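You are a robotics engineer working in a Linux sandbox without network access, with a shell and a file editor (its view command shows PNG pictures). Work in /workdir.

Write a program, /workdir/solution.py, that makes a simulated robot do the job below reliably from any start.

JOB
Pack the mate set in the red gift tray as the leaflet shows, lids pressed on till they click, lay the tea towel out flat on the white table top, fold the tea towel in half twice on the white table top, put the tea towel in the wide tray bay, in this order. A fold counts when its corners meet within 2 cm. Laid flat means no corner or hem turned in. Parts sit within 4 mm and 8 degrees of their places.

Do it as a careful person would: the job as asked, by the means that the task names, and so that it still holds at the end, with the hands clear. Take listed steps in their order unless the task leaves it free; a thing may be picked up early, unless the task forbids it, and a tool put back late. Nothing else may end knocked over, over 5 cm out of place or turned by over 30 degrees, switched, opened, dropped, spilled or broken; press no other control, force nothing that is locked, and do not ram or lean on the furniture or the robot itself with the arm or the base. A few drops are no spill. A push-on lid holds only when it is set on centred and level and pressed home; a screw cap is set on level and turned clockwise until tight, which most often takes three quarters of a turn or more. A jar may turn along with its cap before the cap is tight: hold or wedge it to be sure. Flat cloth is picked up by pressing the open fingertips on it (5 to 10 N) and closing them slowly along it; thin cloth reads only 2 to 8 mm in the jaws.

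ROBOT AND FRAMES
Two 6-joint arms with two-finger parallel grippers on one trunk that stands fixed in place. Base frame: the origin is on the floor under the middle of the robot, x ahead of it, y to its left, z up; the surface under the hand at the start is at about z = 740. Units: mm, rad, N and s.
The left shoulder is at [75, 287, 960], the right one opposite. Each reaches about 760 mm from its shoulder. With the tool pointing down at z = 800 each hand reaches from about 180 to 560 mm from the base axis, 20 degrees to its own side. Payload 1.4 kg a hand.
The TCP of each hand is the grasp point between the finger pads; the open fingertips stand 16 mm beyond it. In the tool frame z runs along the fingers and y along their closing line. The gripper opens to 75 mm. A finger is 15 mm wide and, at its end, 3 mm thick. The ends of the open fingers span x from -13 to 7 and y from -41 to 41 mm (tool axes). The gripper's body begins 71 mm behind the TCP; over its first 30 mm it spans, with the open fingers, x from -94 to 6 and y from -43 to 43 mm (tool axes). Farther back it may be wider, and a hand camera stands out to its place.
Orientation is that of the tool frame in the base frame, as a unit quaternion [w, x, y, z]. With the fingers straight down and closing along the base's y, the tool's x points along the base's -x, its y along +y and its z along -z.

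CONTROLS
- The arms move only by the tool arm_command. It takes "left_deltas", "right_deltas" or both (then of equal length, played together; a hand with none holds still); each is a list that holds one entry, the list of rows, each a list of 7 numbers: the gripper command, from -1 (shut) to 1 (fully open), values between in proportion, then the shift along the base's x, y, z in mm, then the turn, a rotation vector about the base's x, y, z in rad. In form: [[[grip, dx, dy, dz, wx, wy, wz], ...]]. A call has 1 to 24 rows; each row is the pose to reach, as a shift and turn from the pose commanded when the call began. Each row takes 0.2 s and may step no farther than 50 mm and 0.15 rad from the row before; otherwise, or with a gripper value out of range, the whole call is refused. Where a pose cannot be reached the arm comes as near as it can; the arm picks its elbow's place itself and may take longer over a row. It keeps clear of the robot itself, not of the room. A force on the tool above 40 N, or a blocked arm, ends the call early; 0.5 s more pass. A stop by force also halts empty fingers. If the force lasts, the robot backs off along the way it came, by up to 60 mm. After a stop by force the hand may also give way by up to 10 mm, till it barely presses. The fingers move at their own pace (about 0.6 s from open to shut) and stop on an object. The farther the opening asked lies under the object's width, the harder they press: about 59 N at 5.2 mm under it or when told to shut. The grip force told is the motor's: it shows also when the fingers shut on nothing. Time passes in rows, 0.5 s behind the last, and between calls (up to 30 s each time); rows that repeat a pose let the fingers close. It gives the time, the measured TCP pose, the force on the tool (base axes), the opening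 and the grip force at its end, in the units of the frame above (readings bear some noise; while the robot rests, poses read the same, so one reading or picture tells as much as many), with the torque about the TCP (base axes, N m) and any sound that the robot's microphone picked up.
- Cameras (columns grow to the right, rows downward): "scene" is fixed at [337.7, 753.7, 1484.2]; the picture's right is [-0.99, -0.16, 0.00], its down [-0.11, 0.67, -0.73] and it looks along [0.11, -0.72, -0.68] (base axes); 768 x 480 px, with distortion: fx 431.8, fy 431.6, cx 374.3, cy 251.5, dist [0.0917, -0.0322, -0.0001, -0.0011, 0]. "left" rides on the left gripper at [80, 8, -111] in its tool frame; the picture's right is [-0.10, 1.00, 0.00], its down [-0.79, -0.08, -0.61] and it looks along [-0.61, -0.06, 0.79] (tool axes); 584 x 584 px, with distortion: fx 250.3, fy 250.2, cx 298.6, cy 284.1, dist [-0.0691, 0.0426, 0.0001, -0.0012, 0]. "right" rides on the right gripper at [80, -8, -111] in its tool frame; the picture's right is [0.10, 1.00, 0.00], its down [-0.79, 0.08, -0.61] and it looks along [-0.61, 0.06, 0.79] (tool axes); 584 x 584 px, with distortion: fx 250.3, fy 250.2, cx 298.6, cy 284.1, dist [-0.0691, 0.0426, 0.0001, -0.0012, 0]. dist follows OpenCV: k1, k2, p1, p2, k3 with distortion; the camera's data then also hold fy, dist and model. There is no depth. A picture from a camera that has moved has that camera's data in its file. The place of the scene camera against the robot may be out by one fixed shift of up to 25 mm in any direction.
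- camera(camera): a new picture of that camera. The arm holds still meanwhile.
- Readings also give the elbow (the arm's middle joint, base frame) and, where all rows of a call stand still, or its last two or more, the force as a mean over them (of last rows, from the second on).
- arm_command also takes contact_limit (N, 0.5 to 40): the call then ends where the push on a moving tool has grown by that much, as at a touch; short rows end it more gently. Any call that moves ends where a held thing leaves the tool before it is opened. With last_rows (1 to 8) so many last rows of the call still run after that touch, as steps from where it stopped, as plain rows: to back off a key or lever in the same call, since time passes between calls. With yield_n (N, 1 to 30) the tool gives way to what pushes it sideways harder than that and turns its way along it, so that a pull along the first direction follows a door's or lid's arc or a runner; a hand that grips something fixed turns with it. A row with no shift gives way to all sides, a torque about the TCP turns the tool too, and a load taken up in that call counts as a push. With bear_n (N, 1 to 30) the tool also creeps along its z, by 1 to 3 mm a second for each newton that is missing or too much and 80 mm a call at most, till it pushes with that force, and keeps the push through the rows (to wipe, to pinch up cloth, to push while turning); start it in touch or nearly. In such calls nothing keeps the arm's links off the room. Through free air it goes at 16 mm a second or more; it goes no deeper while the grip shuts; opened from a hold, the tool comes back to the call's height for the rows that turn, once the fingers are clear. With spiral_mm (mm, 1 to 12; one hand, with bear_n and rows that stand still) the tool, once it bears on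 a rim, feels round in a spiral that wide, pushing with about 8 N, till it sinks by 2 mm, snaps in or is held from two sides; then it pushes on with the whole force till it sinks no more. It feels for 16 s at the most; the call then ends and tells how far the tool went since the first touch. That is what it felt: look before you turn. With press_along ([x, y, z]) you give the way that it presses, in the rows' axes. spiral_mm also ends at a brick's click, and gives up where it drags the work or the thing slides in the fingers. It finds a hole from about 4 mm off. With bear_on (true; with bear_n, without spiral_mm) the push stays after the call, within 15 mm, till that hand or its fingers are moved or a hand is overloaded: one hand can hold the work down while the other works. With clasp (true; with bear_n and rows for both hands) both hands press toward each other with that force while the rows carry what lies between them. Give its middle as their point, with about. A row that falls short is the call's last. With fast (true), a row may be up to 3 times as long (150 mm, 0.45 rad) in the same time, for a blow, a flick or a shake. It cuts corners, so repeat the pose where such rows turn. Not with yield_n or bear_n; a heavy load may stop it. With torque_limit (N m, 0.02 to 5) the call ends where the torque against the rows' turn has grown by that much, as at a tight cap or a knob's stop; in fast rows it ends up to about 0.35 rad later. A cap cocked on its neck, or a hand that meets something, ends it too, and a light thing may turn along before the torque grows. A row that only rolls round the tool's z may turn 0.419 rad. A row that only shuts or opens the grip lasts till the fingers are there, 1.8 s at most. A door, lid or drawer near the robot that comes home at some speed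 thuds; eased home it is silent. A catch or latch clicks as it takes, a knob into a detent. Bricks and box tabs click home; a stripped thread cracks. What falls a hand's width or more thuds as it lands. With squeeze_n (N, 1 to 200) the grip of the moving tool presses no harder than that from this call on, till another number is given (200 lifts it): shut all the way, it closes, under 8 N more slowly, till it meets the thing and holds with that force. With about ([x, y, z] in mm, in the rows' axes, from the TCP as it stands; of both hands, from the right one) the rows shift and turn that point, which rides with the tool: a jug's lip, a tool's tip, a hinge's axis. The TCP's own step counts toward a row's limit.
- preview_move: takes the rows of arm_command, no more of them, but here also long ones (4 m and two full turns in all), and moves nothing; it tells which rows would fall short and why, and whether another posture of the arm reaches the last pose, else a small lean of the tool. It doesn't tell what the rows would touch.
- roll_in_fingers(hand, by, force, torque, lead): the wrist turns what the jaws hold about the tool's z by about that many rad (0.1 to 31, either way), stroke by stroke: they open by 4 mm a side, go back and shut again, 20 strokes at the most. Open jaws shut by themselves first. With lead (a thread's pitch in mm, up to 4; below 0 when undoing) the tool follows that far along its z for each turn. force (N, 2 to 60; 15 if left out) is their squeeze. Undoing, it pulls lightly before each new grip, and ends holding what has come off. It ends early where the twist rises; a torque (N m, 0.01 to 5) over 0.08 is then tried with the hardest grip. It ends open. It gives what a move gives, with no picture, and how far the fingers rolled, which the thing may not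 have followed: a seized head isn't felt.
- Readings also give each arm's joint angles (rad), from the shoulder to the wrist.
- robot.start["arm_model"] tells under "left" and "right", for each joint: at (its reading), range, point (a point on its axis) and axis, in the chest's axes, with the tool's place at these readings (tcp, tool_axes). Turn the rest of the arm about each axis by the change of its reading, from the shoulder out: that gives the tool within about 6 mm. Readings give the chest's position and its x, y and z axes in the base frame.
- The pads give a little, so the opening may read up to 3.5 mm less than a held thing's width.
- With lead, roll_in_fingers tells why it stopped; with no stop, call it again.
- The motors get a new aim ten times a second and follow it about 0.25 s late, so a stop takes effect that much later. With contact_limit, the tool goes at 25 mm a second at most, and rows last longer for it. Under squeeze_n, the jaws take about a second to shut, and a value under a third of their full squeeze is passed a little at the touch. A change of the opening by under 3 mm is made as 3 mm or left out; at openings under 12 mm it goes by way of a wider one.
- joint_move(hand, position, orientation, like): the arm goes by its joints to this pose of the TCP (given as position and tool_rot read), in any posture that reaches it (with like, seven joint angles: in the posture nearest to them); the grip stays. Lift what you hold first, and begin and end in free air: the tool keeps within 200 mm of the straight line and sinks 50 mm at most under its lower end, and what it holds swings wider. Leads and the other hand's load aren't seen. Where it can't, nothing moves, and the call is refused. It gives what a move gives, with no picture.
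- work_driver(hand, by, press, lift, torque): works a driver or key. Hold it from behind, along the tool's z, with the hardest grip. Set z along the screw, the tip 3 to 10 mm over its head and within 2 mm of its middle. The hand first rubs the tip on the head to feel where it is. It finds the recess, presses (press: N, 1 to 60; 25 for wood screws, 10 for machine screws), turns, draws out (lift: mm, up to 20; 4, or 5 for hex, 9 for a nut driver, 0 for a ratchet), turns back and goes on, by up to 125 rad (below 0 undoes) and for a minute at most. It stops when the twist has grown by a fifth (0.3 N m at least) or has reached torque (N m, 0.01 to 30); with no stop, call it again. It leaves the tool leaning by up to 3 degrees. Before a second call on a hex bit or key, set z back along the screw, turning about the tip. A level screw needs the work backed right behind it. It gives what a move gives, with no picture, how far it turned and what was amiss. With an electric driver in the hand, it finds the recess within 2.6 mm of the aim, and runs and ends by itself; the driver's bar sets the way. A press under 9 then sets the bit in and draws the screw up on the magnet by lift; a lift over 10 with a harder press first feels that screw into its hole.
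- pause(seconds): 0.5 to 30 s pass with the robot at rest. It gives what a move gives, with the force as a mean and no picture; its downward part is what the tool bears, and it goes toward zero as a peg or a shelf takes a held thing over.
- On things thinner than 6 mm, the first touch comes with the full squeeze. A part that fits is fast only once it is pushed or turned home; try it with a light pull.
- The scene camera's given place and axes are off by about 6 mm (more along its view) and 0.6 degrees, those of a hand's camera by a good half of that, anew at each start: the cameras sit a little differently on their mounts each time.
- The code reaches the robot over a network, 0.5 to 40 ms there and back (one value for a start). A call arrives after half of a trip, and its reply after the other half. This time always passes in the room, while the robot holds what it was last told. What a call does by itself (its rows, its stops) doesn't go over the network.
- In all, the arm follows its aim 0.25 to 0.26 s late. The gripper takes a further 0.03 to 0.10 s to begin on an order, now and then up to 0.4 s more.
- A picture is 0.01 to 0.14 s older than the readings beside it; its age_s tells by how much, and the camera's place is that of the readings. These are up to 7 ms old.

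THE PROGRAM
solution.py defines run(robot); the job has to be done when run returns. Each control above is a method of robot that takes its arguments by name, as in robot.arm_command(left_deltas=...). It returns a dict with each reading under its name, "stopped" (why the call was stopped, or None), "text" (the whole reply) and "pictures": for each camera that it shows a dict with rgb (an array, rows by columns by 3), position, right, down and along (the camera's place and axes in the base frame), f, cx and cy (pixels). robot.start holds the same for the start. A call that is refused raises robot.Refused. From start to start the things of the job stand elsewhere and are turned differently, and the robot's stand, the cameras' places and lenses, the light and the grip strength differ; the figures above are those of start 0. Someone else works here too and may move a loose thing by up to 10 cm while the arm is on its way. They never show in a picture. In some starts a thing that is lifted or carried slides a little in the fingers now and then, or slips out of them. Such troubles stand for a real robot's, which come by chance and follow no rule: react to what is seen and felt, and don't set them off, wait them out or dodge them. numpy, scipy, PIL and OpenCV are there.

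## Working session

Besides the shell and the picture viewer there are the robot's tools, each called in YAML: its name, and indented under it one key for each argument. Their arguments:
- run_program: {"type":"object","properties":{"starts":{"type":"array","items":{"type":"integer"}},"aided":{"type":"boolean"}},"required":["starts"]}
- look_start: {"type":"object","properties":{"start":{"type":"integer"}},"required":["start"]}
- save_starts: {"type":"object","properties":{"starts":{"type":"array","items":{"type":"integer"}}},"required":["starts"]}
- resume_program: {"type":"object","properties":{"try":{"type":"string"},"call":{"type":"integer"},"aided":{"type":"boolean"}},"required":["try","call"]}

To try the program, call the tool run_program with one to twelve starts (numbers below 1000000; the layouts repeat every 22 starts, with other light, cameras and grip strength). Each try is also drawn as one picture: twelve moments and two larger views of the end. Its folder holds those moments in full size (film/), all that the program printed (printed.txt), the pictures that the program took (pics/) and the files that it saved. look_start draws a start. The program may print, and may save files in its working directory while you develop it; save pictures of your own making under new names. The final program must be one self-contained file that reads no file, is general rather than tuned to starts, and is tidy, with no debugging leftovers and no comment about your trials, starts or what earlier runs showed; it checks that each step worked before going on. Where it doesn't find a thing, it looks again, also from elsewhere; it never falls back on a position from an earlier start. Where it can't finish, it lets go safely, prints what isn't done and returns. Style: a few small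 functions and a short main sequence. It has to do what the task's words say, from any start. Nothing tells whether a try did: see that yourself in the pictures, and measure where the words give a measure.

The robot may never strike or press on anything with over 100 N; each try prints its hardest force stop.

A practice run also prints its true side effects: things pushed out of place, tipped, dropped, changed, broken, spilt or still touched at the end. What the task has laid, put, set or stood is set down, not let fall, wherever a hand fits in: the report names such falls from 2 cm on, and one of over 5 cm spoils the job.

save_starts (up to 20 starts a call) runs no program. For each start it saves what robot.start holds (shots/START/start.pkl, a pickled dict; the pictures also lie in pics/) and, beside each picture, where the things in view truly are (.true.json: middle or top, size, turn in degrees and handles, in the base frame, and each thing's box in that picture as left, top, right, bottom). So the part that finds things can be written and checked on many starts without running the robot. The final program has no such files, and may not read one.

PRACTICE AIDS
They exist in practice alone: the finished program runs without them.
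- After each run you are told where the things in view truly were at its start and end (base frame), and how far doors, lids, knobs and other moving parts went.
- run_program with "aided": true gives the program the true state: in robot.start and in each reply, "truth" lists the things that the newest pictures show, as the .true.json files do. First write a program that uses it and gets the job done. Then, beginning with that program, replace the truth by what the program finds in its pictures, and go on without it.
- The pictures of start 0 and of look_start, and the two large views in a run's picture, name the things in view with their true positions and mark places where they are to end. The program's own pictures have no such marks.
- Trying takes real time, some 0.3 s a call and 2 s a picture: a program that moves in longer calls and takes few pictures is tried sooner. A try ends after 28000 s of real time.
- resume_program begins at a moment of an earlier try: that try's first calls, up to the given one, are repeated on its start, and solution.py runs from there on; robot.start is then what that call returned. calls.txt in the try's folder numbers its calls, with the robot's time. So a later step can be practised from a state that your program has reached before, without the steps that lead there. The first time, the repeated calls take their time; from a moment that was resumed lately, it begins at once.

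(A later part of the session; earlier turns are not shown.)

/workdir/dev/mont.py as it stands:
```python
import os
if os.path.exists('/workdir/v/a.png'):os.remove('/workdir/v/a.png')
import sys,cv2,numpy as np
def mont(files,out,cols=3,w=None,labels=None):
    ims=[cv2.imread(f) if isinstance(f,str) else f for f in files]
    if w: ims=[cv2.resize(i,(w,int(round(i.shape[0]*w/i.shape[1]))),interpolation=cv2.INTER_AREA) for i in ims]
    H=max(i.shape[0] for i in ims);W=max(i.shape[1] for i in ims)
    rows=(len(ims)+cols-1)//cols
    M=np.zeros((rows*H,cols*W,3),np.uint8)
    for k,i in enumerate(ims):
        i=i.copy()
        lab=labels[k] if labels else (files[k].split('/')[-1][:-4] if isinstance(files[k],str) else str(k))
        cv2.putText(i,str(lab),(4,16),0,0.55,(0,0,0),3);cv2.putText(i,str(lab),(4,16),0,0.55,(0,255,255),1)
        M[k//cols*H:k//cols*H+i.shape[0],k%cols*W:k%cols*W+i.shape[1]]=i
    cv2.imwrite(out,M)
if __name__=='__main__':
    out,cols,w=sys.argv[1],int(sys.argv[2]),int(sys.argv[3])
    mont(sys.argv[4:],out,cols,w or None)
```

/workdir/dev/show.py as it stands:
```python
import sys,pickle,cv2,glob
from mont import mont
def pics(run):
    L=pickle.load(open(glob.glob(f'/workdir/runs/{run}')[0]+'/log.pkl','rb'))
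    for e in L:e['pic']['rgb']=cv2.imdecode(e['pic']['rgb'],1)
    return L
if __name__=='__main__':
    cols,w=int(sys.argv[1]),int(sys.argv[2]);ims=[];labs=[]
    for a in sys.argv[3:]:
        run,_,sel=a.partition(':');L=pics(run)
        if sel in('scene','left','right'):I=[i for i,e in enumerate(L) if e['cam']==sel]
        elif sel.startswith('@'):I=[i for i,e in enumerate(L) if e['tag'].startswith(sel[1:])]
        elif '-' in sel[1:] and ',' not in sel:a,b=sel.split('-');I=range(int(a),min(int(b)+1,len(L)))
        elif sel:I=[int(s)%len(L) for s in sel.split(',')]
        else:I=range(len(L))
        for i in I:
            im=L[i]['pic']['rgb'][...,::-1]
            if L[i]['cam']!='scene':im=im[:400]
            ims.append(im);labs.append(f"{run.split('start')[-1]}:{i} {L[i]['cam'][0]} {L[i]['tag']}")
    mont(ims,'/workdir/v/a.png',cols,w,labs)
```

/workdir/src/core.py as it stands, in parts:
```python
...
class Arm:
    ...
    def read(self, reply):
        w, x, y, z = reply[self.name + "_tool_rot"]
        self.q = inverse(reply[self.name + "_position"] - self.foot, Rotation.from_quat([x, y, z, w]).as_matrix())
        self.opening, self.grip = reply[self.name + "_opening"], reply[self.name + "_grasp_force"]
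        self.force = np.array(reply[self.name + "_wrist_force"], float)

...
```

View /workdir/v/a.png

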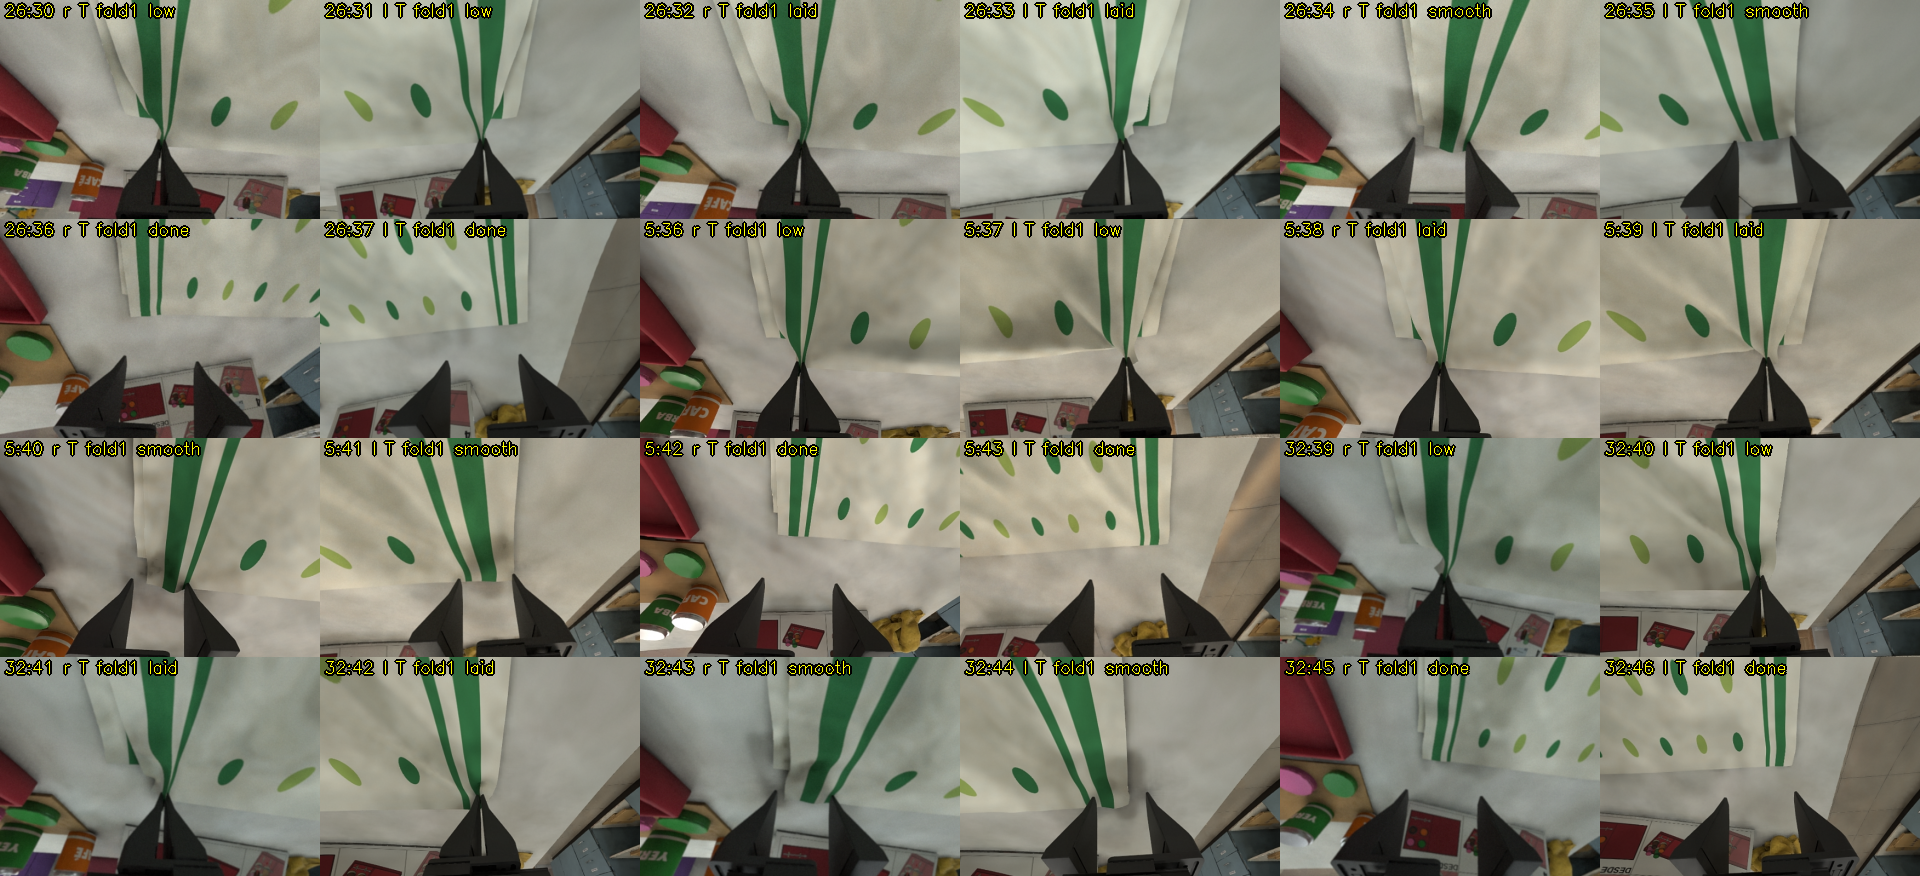

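```bash
cd /workdir/runs; for r in 047_start{26,32,39,50,66}; do echo "== $r"; grep -A400 "RESULT fold1 done" $r/log.txt | grep "^RESULT e\|^shove\|^dots" | sed 's/RESULT //; s/array//g; s/\.0\b//g; s/  */ /g' | cut -c1-130; done; cd ../dev; python3 show.py 6 320 047_start39:46-57 047_start32:47-58 047_start66:38-49
```

```text
== 047_start26
dots 2 [ 1.7 -24.6 3. ] 1.2
end (([449.8, 458.3, 745. ]), -89) prior [449.4 482.5 742. ] true [432.5 515.8 741. ]
edge 706 0 way 191 03:[20,9,0] 12:[38,11,3] 32:[6,476,0] max 486
shove [ 0. 191.1 0. ] 0 miss [-0.1 -1.8 1. ] 0
dots 6 [ 1.5 -3.6 0. ] 3.5
end (([448.4, 645.6, 745. ]), -88) prior [449.3 648. 745. ] true [433.5 626.8 667. ]
edge 706 6 way 5 03:[19,3,-7] 12:[38,11,2] 32:[2,400,-74] max 412
shove [0. 5.2 0. ] 0 miss [-0.7 -2.4 0.6] 0
dots 6 [ 0.6 -2.7 0. ] 3.4
end (([448. , 645.6, 745. ]), -88) prior [448.1 648. 745. ] true [433.5 625.8 667. ]
edge 706 5 way 5 03:[19,4,-7] 12:[38,11,2] 32:[2,399,-74] max 412
shove [0. 5.1 0. ] 0 miss [-0.9 0.9 0.6] 0
dots 6 [ 0.4 -1.8 0. ] 3.6
end (([447.1, 650. , 745. ]), -88) prior [447.1 651.6 745. ] true [452.5 625.8 654. ]
edge 706 5 way 1 03:[22,6,-3] 12:[38,11,2] 32:[-1,388,-84] max 404
dots 6 [7.6 4. 3. ] 3.9
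end (([461.7, 250.8, 745. ]), 92) prior [447.5 243.1 742. ] true [431.5 231.8 741. ]
== 047_start32
dots 4 [-0.1 26.5 3. ] 1.8
end (([460. , 417.3, 745. ]), -92) prior [450.6 393.9 742. ] true [458.9 411.4 741. ]
edge 702 0 way 122 03:[19,4,0] 12:[42,8,5] 32:[43,475,-3] max 483
shove [ 0. 122.1 0. ] 0 miss [ 0.9 -1.8 0. ] 0
dots 6 [-1.9 0.1 0. ] 2.4
end (([457.6, 538.7, 745. ]), -92) prior [460.7 537.8 745. ] true [460.9 528.4 739. ]
edge 702 -14 way 1 03:[17,1,-8] 12:[43,9,5] 32:[41,473,-5] max 478
dots 6 [ 4.9 13. 3. ] 2.6
end (([451.1, 71.2, 745. ]), 88) prior [452.8 61.6 742. ] true [462.9 64.4 749. ]
== 047_start39
end None prior [451.1 402.5 742. ] true [418.8 422.7 741. ]
edge 704 0 way 146 03:[57,11,0] 12:[72,13,5] 32:[18,474,0] max 491
shove [ 0. 146.2 0. ] 0 miss [ 1.2 -0. -1.5] 0
dots 6 [ 9.6 24.2 3. ] 2.7
end (([464.3, 571.9, 745. ]), -91) prior [452.1 548.9 742. ] true [422.8 539.7 710. ]
edge 704 -7 way -24 03:[55,-3,-11] 12:[73,14,5] 32:[15,453,-31] max 457
shove [ 0. -24. 0.] 0 miss [ 1.4 1.7 -1.2] 0
dots 6 [ 0.5 11.7 0. ] 2.7
end (([465.3, 561.8, 745. ]), -90) prior [466. 549.4 745. ] true [477.8 534.7 708. ]
edge 704 -1 way -14 03:[52,-6,-17] 12:[73,14,5] 32:[18,455,-16] max 456
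shove [ 0. -13.5 0. ] 0 miss [ 1.5 3.1 -1. ] 0
dots 6 [-2.2 11. 0. ] 2.9
end (([465.6, 561.9, 745. ]), -91) prior [466. 552. 745.] true [478.8 534.7 708. ]
edge 704 -1 way -14 03:[52,-6,-18] 12:[73,14,5] 32:[19,455,-15] max 456
shove [ 0. -13.9 0. ] 0 miss [ 1.3 2.7 -1.5] 0
dots 4 [ 12.7 -12.8 3. ] 0.7
end (([469. , 34.4, 745. ]), 90) prior [460.6 49.2 742. ] true [480.8 99.7 746. ]
== 047_start50
end None prior [449.6 449.7 742. ] true [482.2 471.9 741. ]
edge 706 0 way 152 03:[80,-6,0] 12:[26,-4,2] 32:[-27,475,0] max 482
shove [ 0. 152.1 0. ] 0 miss [-1.6 -1.6 -1.7] 0
dots 6 [ 5.7 12.3 3. ] 4.7
end (([460.8, 608.6, 745. ]), -92) prior [447.8 600.4 742. ] true [486.2 587.9 720. ]
edge 706 -4 way -10 03:[78,-1,8] 12:[25,-3,2] 32:[-27,454,-29] max 461
shove [ 0. -9.7 0. ] 0 miss [-0.1 0.5 -0.8] 0
dots 6 [-1.8 9.7 0. ] 4.5
end (([457.4, 609.9, 745. ]), -92) prior [460.7 599.3 745. ] true [484.2 587.9 722. ]
edge 706 -4 way -10 03:[77,-3,6] 12:[25,-3,2] 32:[-28,456,-25] max 463
shove [ 0. -10.4 0. ] 0 miss [ 2.4 2.2 -0.9] 0
dots 6 [-1.8 6.6 0. ] 4.5
end (([458.1, 608.3, 745. ]), -92) prior [459.8 601.7 745. ] true [484.2 587.9 723. ]
edge 706 -6 way -9 03:[77,-4,5] 12:[25,-3,2] 32:[-28,457,-23] max 464
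shove [ 0. -8.8 0. ] 0 miss [ 2.4 2.4 -0.8] 0
dots 6 [ 1.4 22.3 3. ] 3
end (([450.5, 144.3, 745. ]), 88) prior [455.1 125.1 742. ] true [460.2 131.9 743. ]
== 047_start66
dots 6 [ 0.3 -19.2 3. ] 3
end (([455.6, 354.6, 745. ]), -92) prior [449.3 377.2 742. ] true [467. 420.2 741. ]
edge 703 0 way 187 03:[44,-3,0] 12:[23,-1,0] 32:[-10,478,0] max 480
shove [ 0. 187. 0.] 0 miss [-3. -0.3 -2.8] 0
dots 6 [ 1.6 23.4 0. ] 2.3
end (([453.1, 565.5, 745. ]), -92) prior [452.1 541.8 745. ] true [465. 535.2 705. ]
edge 703 -7 way -23 03:[42,-4,2] 12:[23,-1,0] 32:[-11,450,-38] max 454
shove [ 0. -23.3 0. ] 0 miss [ 1.1 -3.5 -1.6] 0
shove [ 0. -23.3 0. ] 0 miss [-0.1 0.7 0.1] 0
dots 6 [-0.1 13.6 0. ] 1.8
end (([453.2, 556.3, 745. ]), -92) prior [453.2 542.8 745. ] true [464. 535.2 712. ]
edge 703 2 way -14 03:[40,-3,0] 12:[23,-1,0] 32:[-10,451,-29] max 454
shove [ 0. -14.3 0. ] 0 miss [ 1.9 3.1 -0.7] 0
shove [ 0. -14.3 0. ] 0 miss [ 1.1 2.3 -0.8] 0
dots 6 [ 0.2 11.6 0. ] 2
end (([455.6, 555.2, 745. ]), -92) prior [454.4 544.3 745. ] true [466. 535.2 712. ]
edge 703 1 way -14 03:[40,-3,0] 12:[23,-1,0] 32:[-8,451,-29] max 454
shove [ 0. -13.7 0. ] 0 miss [-0.3 1.4 -0.8] 0
dots 6 [ 4.2 10.5 3. ] 1.1
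end (([447. , 91.2, 745. ]), 88) prior [448.2 83.4 742. ] true [457. 86.2 741. ]
```

View /workdir/v/a.png

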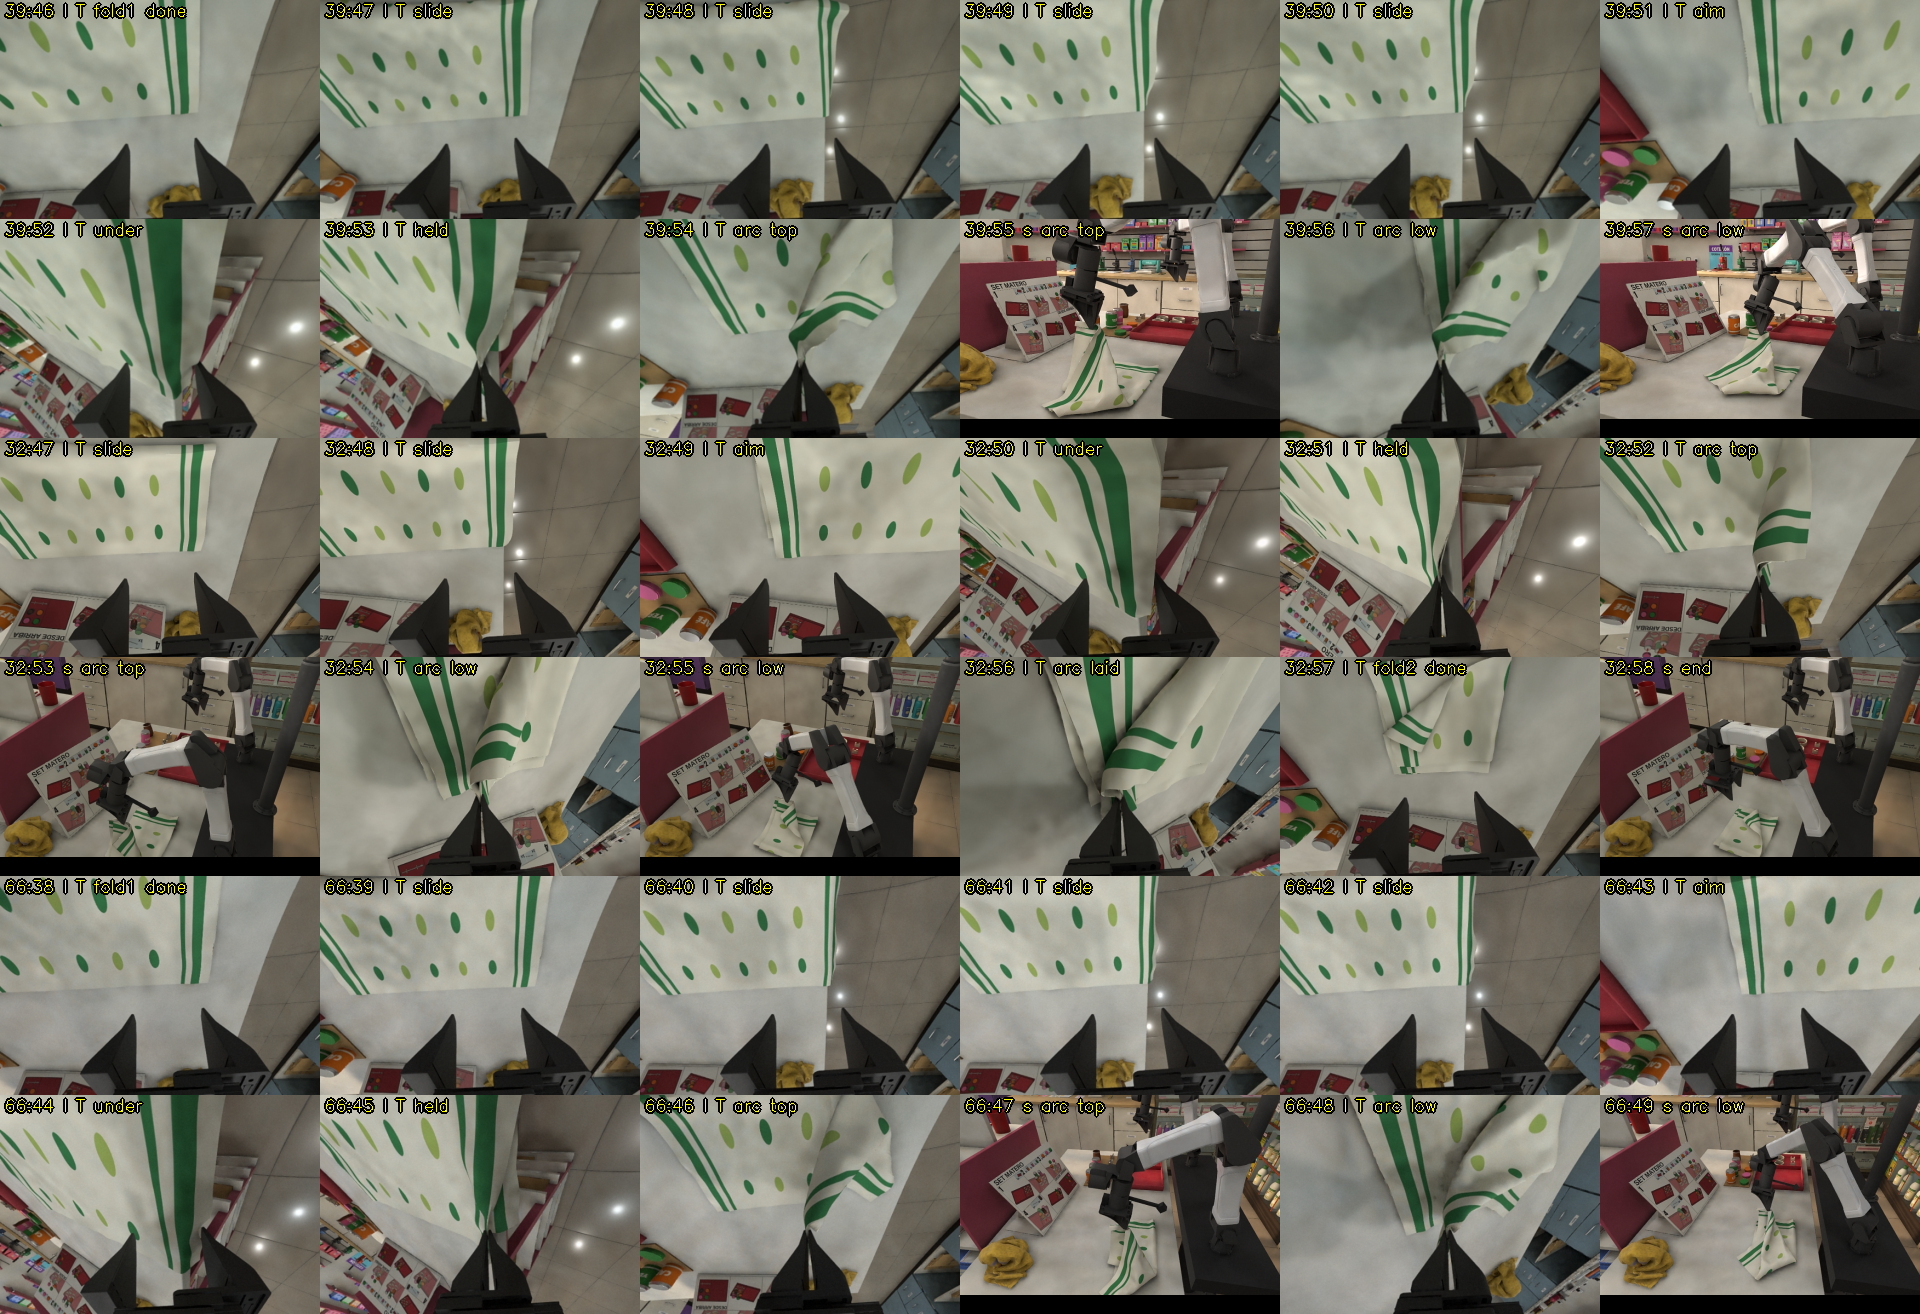

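```bash
cd /workdir; sed -n '/^def scoop/,/^def lay_in_bay/p;/^def second_fold/,/^def /p' src/fold_v5.py | head -90; grep -h "^RESULT\|^variant" runs/038_start5/log.txt | cut -c1-140; cd dev; python3 - <<'EOF'
from show import pics
for r in ('047_start56','047_start60','038_start5','038_start10'):
    L=pics(r); print(r,[(i,e['tag']) for i,e in enumerate(L)][-12:])
EOF
```

```text
def scoop(arm, edge, inward, lean=40):
    """Slides one finger under an edge and grips it. Tells whether that worked."""
    frame = turn(np.cross(inward, UP) * np.radians(lean)) @ facing(heading(-inward * arm.side) - 90)
    across = inward * np.cos(np.radians(lean)) + UP * np.sin(np.radians(lean))

    def rows(way):
        return {arm: [tip_at(at(edge + x * inward, floor + z) + (gap / 2 + 3) * across, frame) for x, z, gap in way]}

    arm.gap, floor = 44, TABLE
    travel(rows([(-25, 80, 44), (-25, 15, 44)]), 35, 4)
    play(rows([(-25, z, 44) for z in (8, 3, 0, 0, 0)]), pushes=[0, 0, 2, 4, 4])
    floor = (tips(arm) - 25 * across)[2]
    play(rows([(x, 0.3, 44) for x in (-25, -20, -12, -4, 4, 12, 20, 26, 26, 26)]), pushes=1)
    TAG[0] = 'T scooped'; View(arm); say('floor', floor - TABLE)  #D
    gaps = np.r_[np.linspace(40, 4, 8), 0, 0, 0, 0]
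    play(rows([(24, 1, gap) for gap in gaps]), {arm: np.where(gaps > 12, gaps, 0)})
    fingers({arm: 0})
    return has_cloth(arm)


def take_layers(arm, corner):
    """Grips all layers of a short edge. Returns how far from the edge the fingertips hold them."""
    inward, edge = corner[1][:, 0], placed(corner, [0, V['v'], 0])
    frame = pinch_pose(arm, edge, heading(-inward * arm.side) - 90)[1]
    before = corners()  #D
    if V['grip'] == 'flat':
        held = scoop(arm, edge, inward)
    elif V['grip'] == 'push':
        held = pinch({arm: (edge + 20 * inward, turn(np.cross(inward, UP) * np.radians(3)) @ frame)}, 62, 10, inward={arm: inward})
    else:
        held = pinch({arm: (edge + 29 * inward, frame)}, 44, 16, inward={arm: inward})
    TAG[0] = 'T layers'; View(arm); say('LAYERS', arm.opening, arm.grip, (corners() - before).tolist())  #D
    if not held:
        raise Trouble("the towel's end could not be gripped")
    return 23 if V['grip'] == 'flat' else 50


def second_fold(bench, tops):
def second_fold(bench, tops):
    """Takes the left end of the strip and lays it on the right end. Returns the top corner."""
    """Takes the left end of the strip and lays it on the right end. Returns the top corner."""
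    arm, flat = bench.left, V['grip'] == 'flat'
    arm, flat = bench.left, V['grip'] == 'flat'
    park(bench.right)
    park(bench.right)
    inset = take_layers(arm, tops[1])
    inset = take_layers(arm, tops[1])
    start, along = tips(arm), unit(tops[1][0] - tops[0][0])
    start, along = tips(arm), unit(tops[1][0] - tops[0][0])
    back = np.cross(along, UP)
    back = np.cross(along, UP)


    def arc(goal, back, angles):
    def arc(goal, back, angles):
        poses = []
        poses = []
        for angle in np.radians(angles):
        for angle in np.radians(angles):
            point = at(start + (goal - start) * (1 - np.cos(angle)) / 2, TABLE + 12 + 0.8 * (230 - inset) * np.sin(angle))
            point = at(start + (goal - start) * (1 - np.cos(angle)) / 2, TABLE + 12 + 0.8 * (230 - inset) * np.sin(angle))
            frame = turn(back * flat * np.radians(-40 + 60 * angle / np.pi)) @ facing(heading(back))
            frame = turn(back * flat * np.radians(-40 + 60 * angle / np.pi)) @ facing(heading(back))
            poses.append(tip_at(point, arm.leaned(tip_at(point, frame)[0], frame)))
            poses.append(tip_at(point, arm.leaned(tip_at(point, frame)[0], frame)))
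        return {arm: poses}
        return {arm: poses}


    travel(arc(placed(tops[0], [inset, V['v'], 0]), back, (15, 30, 45, 60)), 15, 20)
    travel(arc(placed(tops[0], [inset, V['v'], 0]), back, (15, 30, 45, 60)), 15, 20)
    scene('fold2 up')  #D
    scene('fold2 up')  #D
    travel(arc(placed(tops[0], [inset, V['v'], 0]), back, (75, 90, 105, 120)), 15, 20)
    travel(arc(placed(tops[0], [inset, V['v'], 0]), back, (75, 90, 105, 120)), 15, 20)
    TAG[0] = 'T fold2 aim'; scene('fold2 top')  #D
    TAG[0] = 'T fold2 aim'; scene('fold2 top')  #D
    lower = seen_corner(View(arm), tops[0][0], True)
    lower = seen_corner(View(arm), tops[0][0], True)
    goal, outward = placed(lower, [inset, V['v'], 0]), -lower[1][:, 0]
    goal, outward = placed(lower, [inset, V['v'], 0]), -lower[1][:, 0]
    travel(arc(goal, lower[1][:, 1], (135, 150, 165)), 15, 20)
    travel(arc(goal, lower[1][:, 1], (135, 150, 165)), 15, 20)
    TAG[0] = 'T fold2 down'; View(arm)  #D
    TAG[0] = 'T fold2 down'; View(arm)  #D
    travel(arc(goal, lower[1][:, 1], (180,)), 15, 4)
    travel(arc(goal, lower[1][:, 1], (180,)), 15, 4)
    TAG[0] = 'T fold2 laid'; View(arm); scene('fold2 laid'); say('RESULT laid', pairs())  #D
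    TAG[0] = 'T fold2 laid'; View(arm); scene('fold2 laid'); say('RESULT laid', pairs())  #D
    if flat:
variant {'lays': 3, 'cheat': True, 'grip': 'flat', 'v': 80}
RESULT laid 379.1428413239135 364.0 03:[-4,22,-1] 12:[-9,-34,-2] 32:[29,416,0] max 473
RESULT fold1 03:[8,5,0] 12:[-2,-3,-2] 32:[24,470,-2] max 479 786.0
RESULT laid 03:[29,-14,18] 12:[-1,-3,-2] 32:[16,60,51] max 98
RESULT fold2 03:[22,-4,2] 12:[-1,-3,-2] 32:[-9,3,19] max 27 787.0 0.24
RESULT bayhang 03:[-17,17,11] 12:[-18,25,-10] 32:[-8,-55,19] max 86
RESULT baylaid 03:[-5,19,8] 12:[-12,44,0] 32:[-1,-28,8] max 73
RESULT bay 03:[-4,13,11] 12:[-10,42,0] 32:[-2,-29,1] max 71 794.0 [119.6 -60.7   4.2]
047_start56 [(40, 'T slide'), (41, 'T slide'), (42, 'T aim'), (43, 'T under'), (44, 'T held'), (45, 'T arc top'), (46, 'arc top'), (47, 'T arc low'), (48, 'arc low'), (49, 'T arc laid'), (50, 'T fold2 done'), (51, 'end')]
047_start60 [(53, 'T slide'), (54, 'T slide'), (55, 'T aim'), (56, 'T under'), (57, 'T held'), (58, 'T arc top'), (59, 'arc top'), (60, 'T arc low'), (61, 'arc low'), (62, 'T arc laid'), (63, 'T fold2 done'), (64, 'end')]
038_start5 [(64, 'fold2 top'), (65, 'T fold2 aim'), (66, 'T fold2 down'), (67, 'T fold2 laid'), (68, 'fold2 laid'), (69, 'T fold2 done'), (70, 'T fold2 done'), (71, 'T scooped'), (72, 'T layers'), (73, 'bay hang'), (74, 'T bay laid'), (75, 'T bay done')]
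038_start10 [(54, 'fold2 top'), (55, 'T fold2 aim'), (56, 'T fold2 down'), (57, 'T fold2 laid'), (58, 'fold2 laid'), (59, 'T fold2 done'), (60, 'T fold2 done'), (61, 'T scooped'), (62, 'T layers'), (63, 'bay hang'), (64, 'T bay laid'), (65, 'T bay done')]
```

```bash
cd /workdir/dev; python3 show.py 6 320 047_start56:44,45,47,49,50,51 047_start60:57,58,60,62,63,64 038_start5:62,65,66,67,69,70 038_start10:52,55,56,57,59,60
```

```text
(no output)
```

View /workdir/v/a.png

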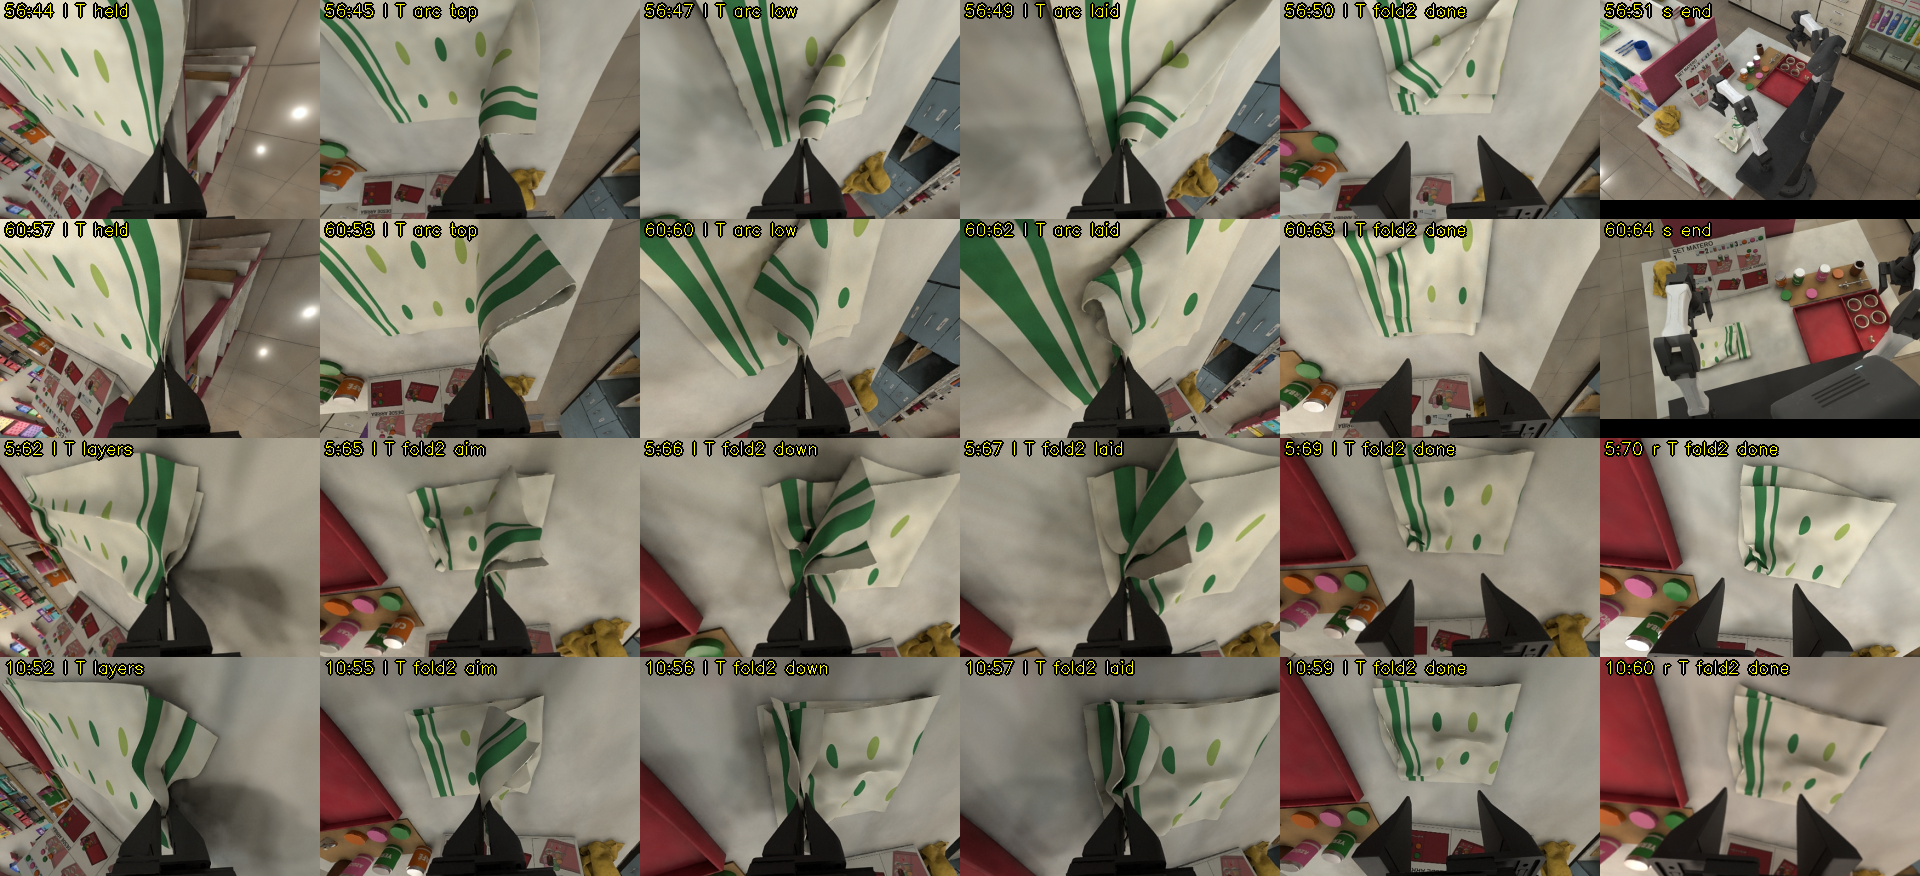

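```bash
cd /workdir/dev; python3 show.py 8 240 047_start1:8-31 047_start8:8-23 047_start11:8-23; cd ../runs; for r in 047_start{1,8,11}; do echo "== $r"; grep "^STATE\|^held\|^stretch\|^take_end\|>>" $r/log.txt | sed 's/array//g; s/\.0\b//g; s/  */ /g' | cut -c1-110 | head -24; done
```

```text
== 047_start1
STATE 0 (([-318., -494., -235., -246., -321., -274.]), ([741., 741., 759., 741.]), 0.16, 825) []
take_end right False [379.8 183.4 742. ] 0 73 48
held [(8.4, 18.8)]
take_end left False [323.7 106.6 742. ] 0 -2 42
held [(2.2, 53.1)]
take_end right False [313.3 119.8 742. ] 0 12 42
held [(1.5, 53)]
stretch 288 289
stretch 308 307
stretch 328 330
stretch 348 346
stretch 368 368
stretch 388 384
stretch 408 396
STATE 1 (([ -79., -165., -28., -274., -99., -6.]), ([741., 741., 742., 741.]), 0.53, 780) ['near']
take_end right False [261.8 -31.9 742. ] 0 11 42
held [(4.6, 9.4)]
take_end left True [453.8 211. 742. ] 0 -35 44
held [(2.2, 53.2)]
stretch 270 268
stretch 290 288
stretch 310 309
stretch 330 326
stretch 350 339
== 047_start8
STATE 0 (([-316., -502., -218., -241., -302., -268.]), ([741., 741., 762., 741.]), 0.17, 824) []
take_end right False [412.4 83.5 742. ] 0 71 48
held [(6.1, 17.2)]
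take_end left False [278.9 -37.7 742. ] 0 21 42
held [(10.2, 53.3)]
take_end right False [302.2 206.7 742. ] 0 67 42
held [(3.2, 60.1)]
stretch 270 216
stretch 290 226
stretch 310 237
 >> ['right hand out of reach, approached as far as the arm can: row 2 (row 2: joint 4 at its end (1 is at the
 >> ['right hand out of reach, approached as far as the arm can: row 1 (row 1: joint 4 at its end (1 is at the
 >> ['right hand out of reach, approached as far as the arm can: row 1 (row 1: joint 4 at its end (1 is at the
stretch 330 217
 >> ['right hand out of reach, approached as far as the arm can: row 1 (row 1: joint 4 at its end (1 is at the
 >> ['right hand out of reach, approached as far as the arm can: row 1 (row 1: joint 4 at its end (1 is at the
stretch 350 218
 >> ['right hand out of reach, approached as far as the arm can: row 3 (row 3: joint 4 at its end (1 is at the
 >> ['right hand out of reach, approached as far as the arm can: row 1 (row 1: joint 4 at its end (1 is at the
 >> ['right hand out of reach, approached as far as the arm can: row 1 (row 1: joint 4 at its end (1 is at the
stretch 370 218
 >> ['right hand out of reach, approached as far as the arm can: row 3 (row 3: joint 4 at its end (1 is at the
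 >> ['right hand out of reach, approached as far as the arm can: row 1 (row 1: joint 4 at its end (1 is at the
stretch 390 217
== 047_start11
STATE 0 (([-302., -482., -203., -233., -275., -227.]), ([741., 741., 755., 741.]), 0.19, 820) []
take_end right False [373.1 160.5 742. ] 0 62 48
held [(3, 57.1)]
take_end left False [279.9 13.8 742. ] 0 20 42
held [(3, 6.4)]
take_end right False [286.6 304.6 742. ] 0 58 42
 >> ['stopped in row 7 (right hand): the held thing left the tool; the commanded pose is now the measured one'
held [(2.7, 7.1)]
stretch 270 250
STATE 1 (([-376., -264., -56., -29., -211., -145.]), ([741., 763., 762., 742.]), 0.5, 784) ['near']
take_end right False [419. 15.4 742. ] 0 -73 42
held [(1.9, 56.8)]
take_end left False [205. 221.5 742. ] 0 -23 42
 >> ['left hand out of reach, approached as far as the arm can: row 8 (row 8: the arm would meet the other arm
 >> ['left hand out of reach, approached as far as the arm can: row 1 (row 1: the arm would meet the other arm
 >> ['left hand out of reach, approached as far as the arm can: row 1 (row 1: the arm would meet the other arm
 >> ['left hand out of reach, approached as far as the arm can: row 1 (row 1: the arm would meet the other arm
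 >> ['left hand out of reach, approached as far as the arm can: row 1 (row 1: the arm would meet the other arm
 >> ['left hand out of reach, approached as far as the arm can: row 2 (row 2: joint 4 at its end (1 is at the 
 >> ['left hand out of reach, approached as far as the arm can: row 1 (row 1: joint 4 at its end (1 is at the 
held [(0, 43.5)]
 >> ['left hand out of reach, approached as far as the arm can: row 1 (row 1: joint 4 at its end (1 is at the 
 >> ['left hand out of reach, approached as far as the arm can: row 4 (row 4: the arm would meet the other arm
 >> ['left hand out of reach, approached as far as the arm can: row 1 (row 1: the arm would meet the other arm
```

View /workdir/v/a.png

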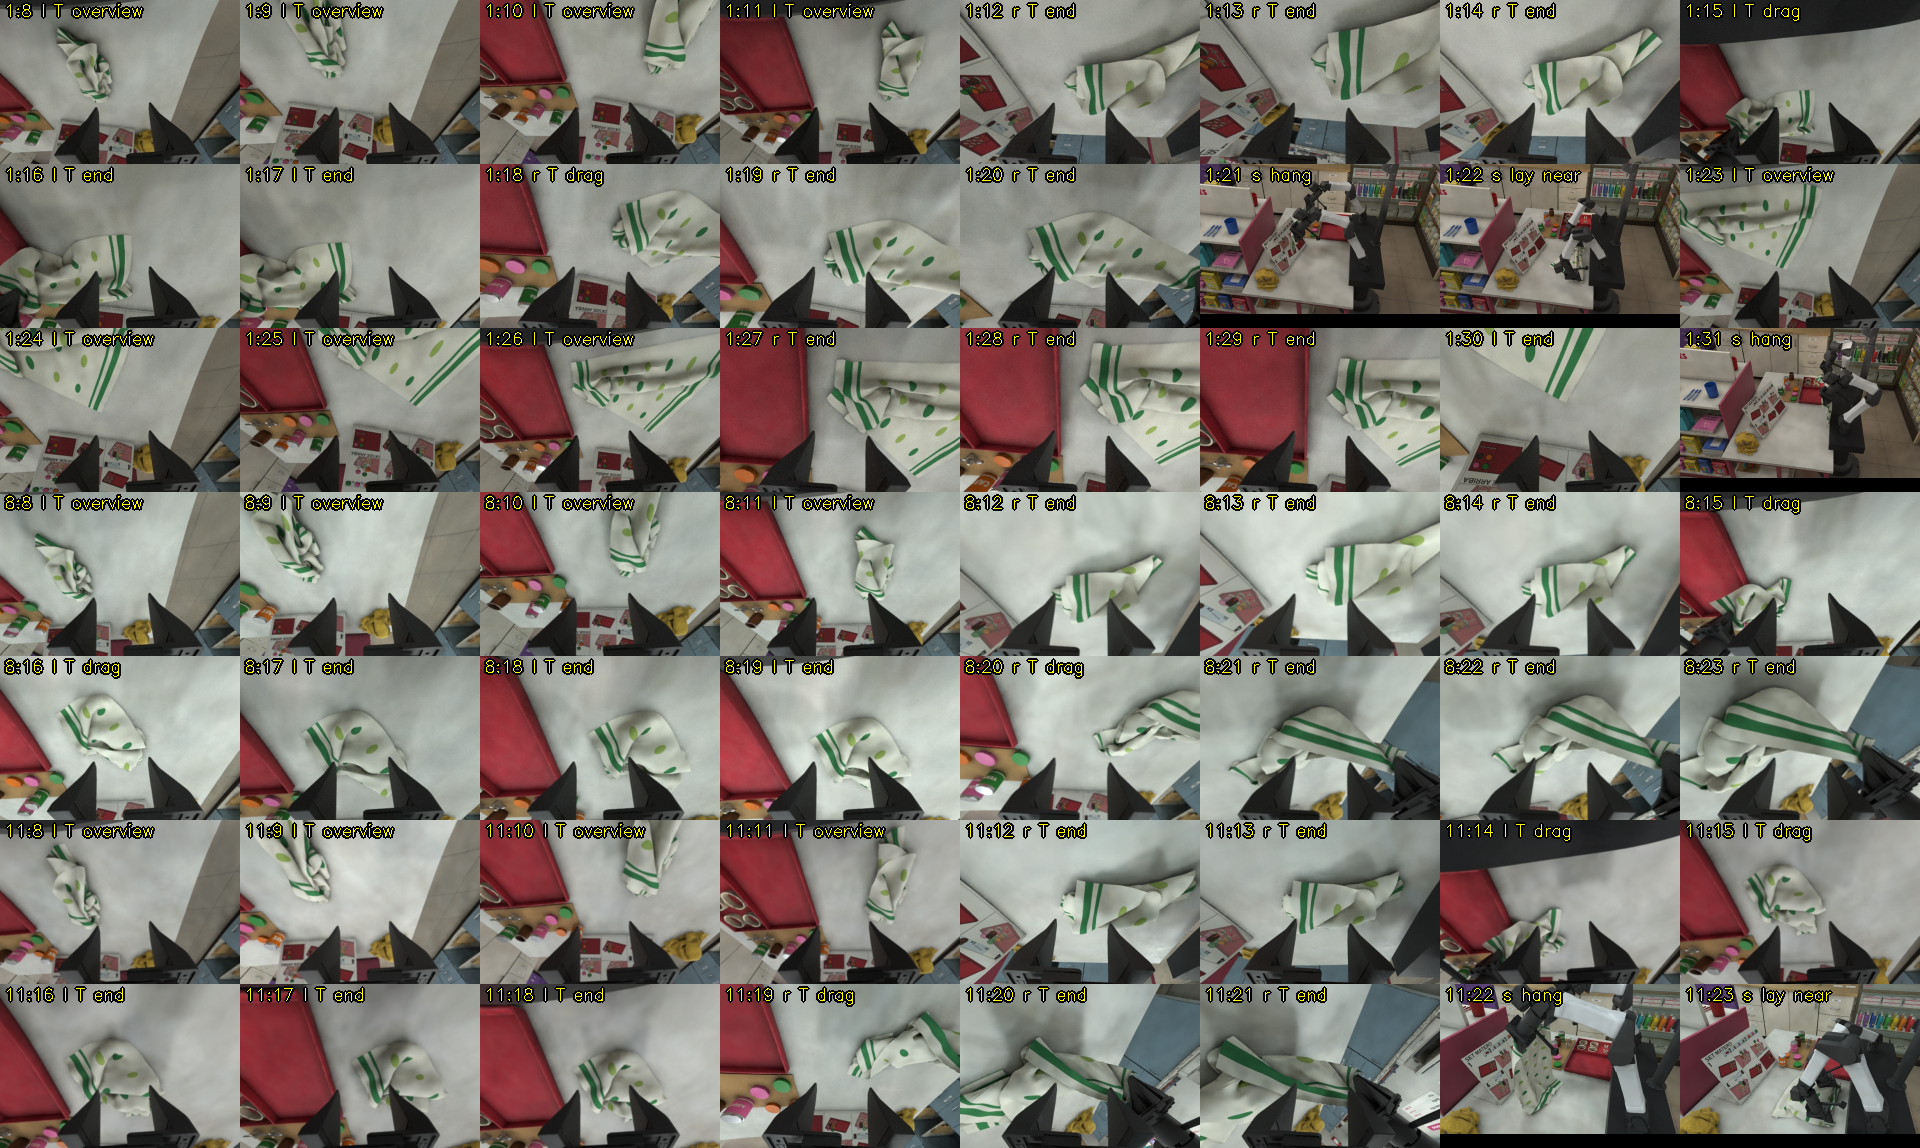

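```bash
cd /workdir/runs; python3 - <<'EOF'
import glob,re
for r in sorted(glob.glob('03[5-9]_*')+glob.glob('040_*')+glob.glob('047_*')):
    try: t=open(r+'/log.txt').read()
    except: continue
    if 'STATE 1' not in t: continue
    a=t[t.index('STATE 0'):t.index('STATE 1')]
    held=re.findall(r'held \[\(([\d.]+), ([\d.]+)',a); fl=re.findall(r'floor \[([-\d.]+)',a)
    st=re.findall(r'STATE \d+ .*?\]\), ([\d.]+), \d+',t)
    se=re.findall(r'stripe_end \[(.*?)\]',a)
    sp=re.findall(r'stretch \d+ (\d+)',a)
    print(r[:3],r[9:].rjust(2),'floor',fl[0] if fl else '','z',se[0].split()[2] if se else '',' '.join(h[0] for h in held).ljust(18),'drags',a.count('T drag'),'span',sp[-1] if sp else '', st[1:], 'FLAT' if 'FLAT' in t else '')
EOF
```

```text
037 11 floor 7.5 z 756. 3.7 2.8 2.5        drags 2 span 384 ['0.97'] FLAT
037  2 floor 7.3 z 742. 4.6 2.0 2.8        drags 2 span 385 ['0.78', '0.96'] FLAT
037 24 floor 6.6 z 750. 8.4 2.2 4.2        drags 2 span 401 ['0.74', '0.87'] 
037 26 floor 8.4 z 760. 7.4 2.7 2.0        drags 2 span 389 ['0.94', '0.96'] FLAT
037 33 floor 8.3 z 758. 3.0 1.7 2.7        drags 2 span 387 ['0.95', '0.85'] 
037  4 floor 8.1 z 750. 4.3 2.9 2.4        drags 2 span 367 ['0.71', '0.92'] 
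037 46 floor 5.7 z 746. 3.2 2.9 2.5        drags 2 span 405 ['0.92', '0.85'] 
037 48 floor 10.9 z 756. 4.3 2.9 2.3        drags 2 span 371 ['0.82', '0.84'] 
037 55 floor 6.9 z 768. 2.0 2.0 2.1        drags 2 span 380 ['0.95', '0.99'] FLAT
037 68 floor 6.5 z 744. 11.4 2.4 2.6       drags 2 span 381 ['0.91', '0.91'] 
037 70 floor 9.2 z 756. 4.2 3.0 1.8        drags 2 span 386 ['0.92', '0.86'] 
037 77 floor 8.0 z 756. 4.1 3.3 2.6        drags 2 span 371 ['0.93'] FLAT
038 10 floor 6.8 z 742. 2.9 2.1 1.4        drags 2 span 415 ['0.97', '0.98'] FLAT
038 23 floor 8.1 z 764. 5.0 2.2 2.5        drags 2 span 405 ['0.91', '0.96'] FLAT
038 28 floor 12.4 z 748. 4.0 2.2 2.6        drags 2 span 388 ['0.99'] FLAT
038  3 floor 6.7 z 776. 2.6 2.2 1.7        drags 2 span 417 ['0.94', '0.98'] FLAT
038 30 floor 10.2 z 756. 3.8 2.6 0.0 2.6    drags 2 span 388 ['0.96'] FLAT
038 46 floor 7.2 z 744. 4.0 2.2 2.9        drags 2 span 380 ['0.95', '0.98'] FLAT
038 48 floor 9.2 z 756. 4.6 2.9 2.6        drags 2 span 398 ['0.96'] FLAT
038  5 floor 6.9 z 776. 4.8 2.8 2.2        drags 3 span 245 ['0.35', '0.61', '0.98'] FLAT
038 51 floor 11.7 z 748. 4.6 2.7 2.7        drags 2 span 386 ['0.98'] FLAT
038 66 floor 9.7 z 752. 2.9 2.2 2.6        drags 2 span 398 ['0.97', '0.96', '0.98'] FLAT
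038 75 floor 5.3 z 742. 2.6 2.9 3.2        drags 2 span 387 ['0.93', '0.93', '0.99'] 
038 78 floor 8.4 z 742. 2.6 2.1 2.1        drags 2 span 393 ['0.94', '0.98'] FLAT
039  1 floor 9.3 z 752. 5.3 2.2 2.2        drags 2 span 385 ['0.95'] FLAT
039 12 floor 8.0 z 742. 2.8 2.0 2.8        drags 2 span 405 ['0.99'] FLAT
039 24 floor 6.4 z 744. 3.3 2.0 2.9        drags 2 span 384 ['0.95', '0.98'] FLAT
039 31 floor 5.9 z 742. 7.9 2.9 2.5        drags 2 span 383 ['0.98'] FLAT
039 36 floor 6.7 z 790. 2.3 2.6 3.3        drags 2 span 297 ['0.79', '0.99'] FLAT
039 47 floor 7.3 z 774. 7.8 8.5 3.0        drags 2 span 384 ['0.96', '0.98'] FLAT
039 57 floor 9.1 z 752. 3.8 2.7 2.9        drags 2 span 393 ['0.97'] FLAT
039 60 floor 9.9 z 752. 11.3 2.6 2.6       drags 2 span 383 ['0.94'] FLAT
039  7 floor 11.4 z 744. 4.9 8.1 0.0 0.0 0.0 1.4 drags 2 span 366 ['0.98'] FLAT
039 70 floor 9.1 z 756. 3.9 3.0 2.1        drags 2 span 384 ['0.98'] FLAT
039 77 floor 6.4 z 764. 4.1 2.6 2.2        drags 2 span 372 ['0.24', '0.33'] 
039 79 floor 10.2 z 750. 4.3 2.2 2.9        drags 2 span 384 ['0.98'] FLAT
047  1 floor 9.5 z 764. 8.4 2.2 1.5        drags 2 span 396 ['0.53', '0.57', '0.57'] 
047 11 floor 7.4 z 764. 3.0 3.0 2.7        drags 3 span 250 ['0.5', '0.34', '0.87'] 
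047 26 floor 9.7 z 756. 6.6 2.4 2.2        drags 2 span 385 ['0.98'] FLAT
047 32 floor 5.5 z 742. 2.2 8.6 2.0        drags 2 span 404 ['0.93', '0.97'] FLAT
047 39 floor 10.6 z 744. 4.0 2.7 2.5        drags 2 span 388 ['0.97', '0.98'] FLAT
047  5 floor 7.4 z 778. 8.0 2.2 0.0 0.0 0.8 3.2 drags 2 span 382 ['0.96'] FLAT
047 50 floor 11.2 z 742. 1.7 2.9 2.0        drags 2 span 387 ['0.98', '0.97'] FLAT
047 56 floor 7.4 z 742. 3.7 2.0 2.7        drags 2 span 388 ['0.96'] FLAT
047 60 floor 9.7 z 750. 2.4 0.0 0.0 1.9 2.6 drags 2 span 397 ['0.91', '0.95'] FLAT
047 66 floor 8.5 z 762. 2.2 2.2 2.2        drags 2 span 403 ['0.98'] FLAT
047 72 floor 10.7 z 742. 2.2 3.1 1.1        drags 2 span 462 ['0.8', '0.97'] FLAT
047  8 floor 9.4 z 758. 6.1 10.2 3.2       drags 3 span 223 ['0.41', '0.36', '0.22'] 
```

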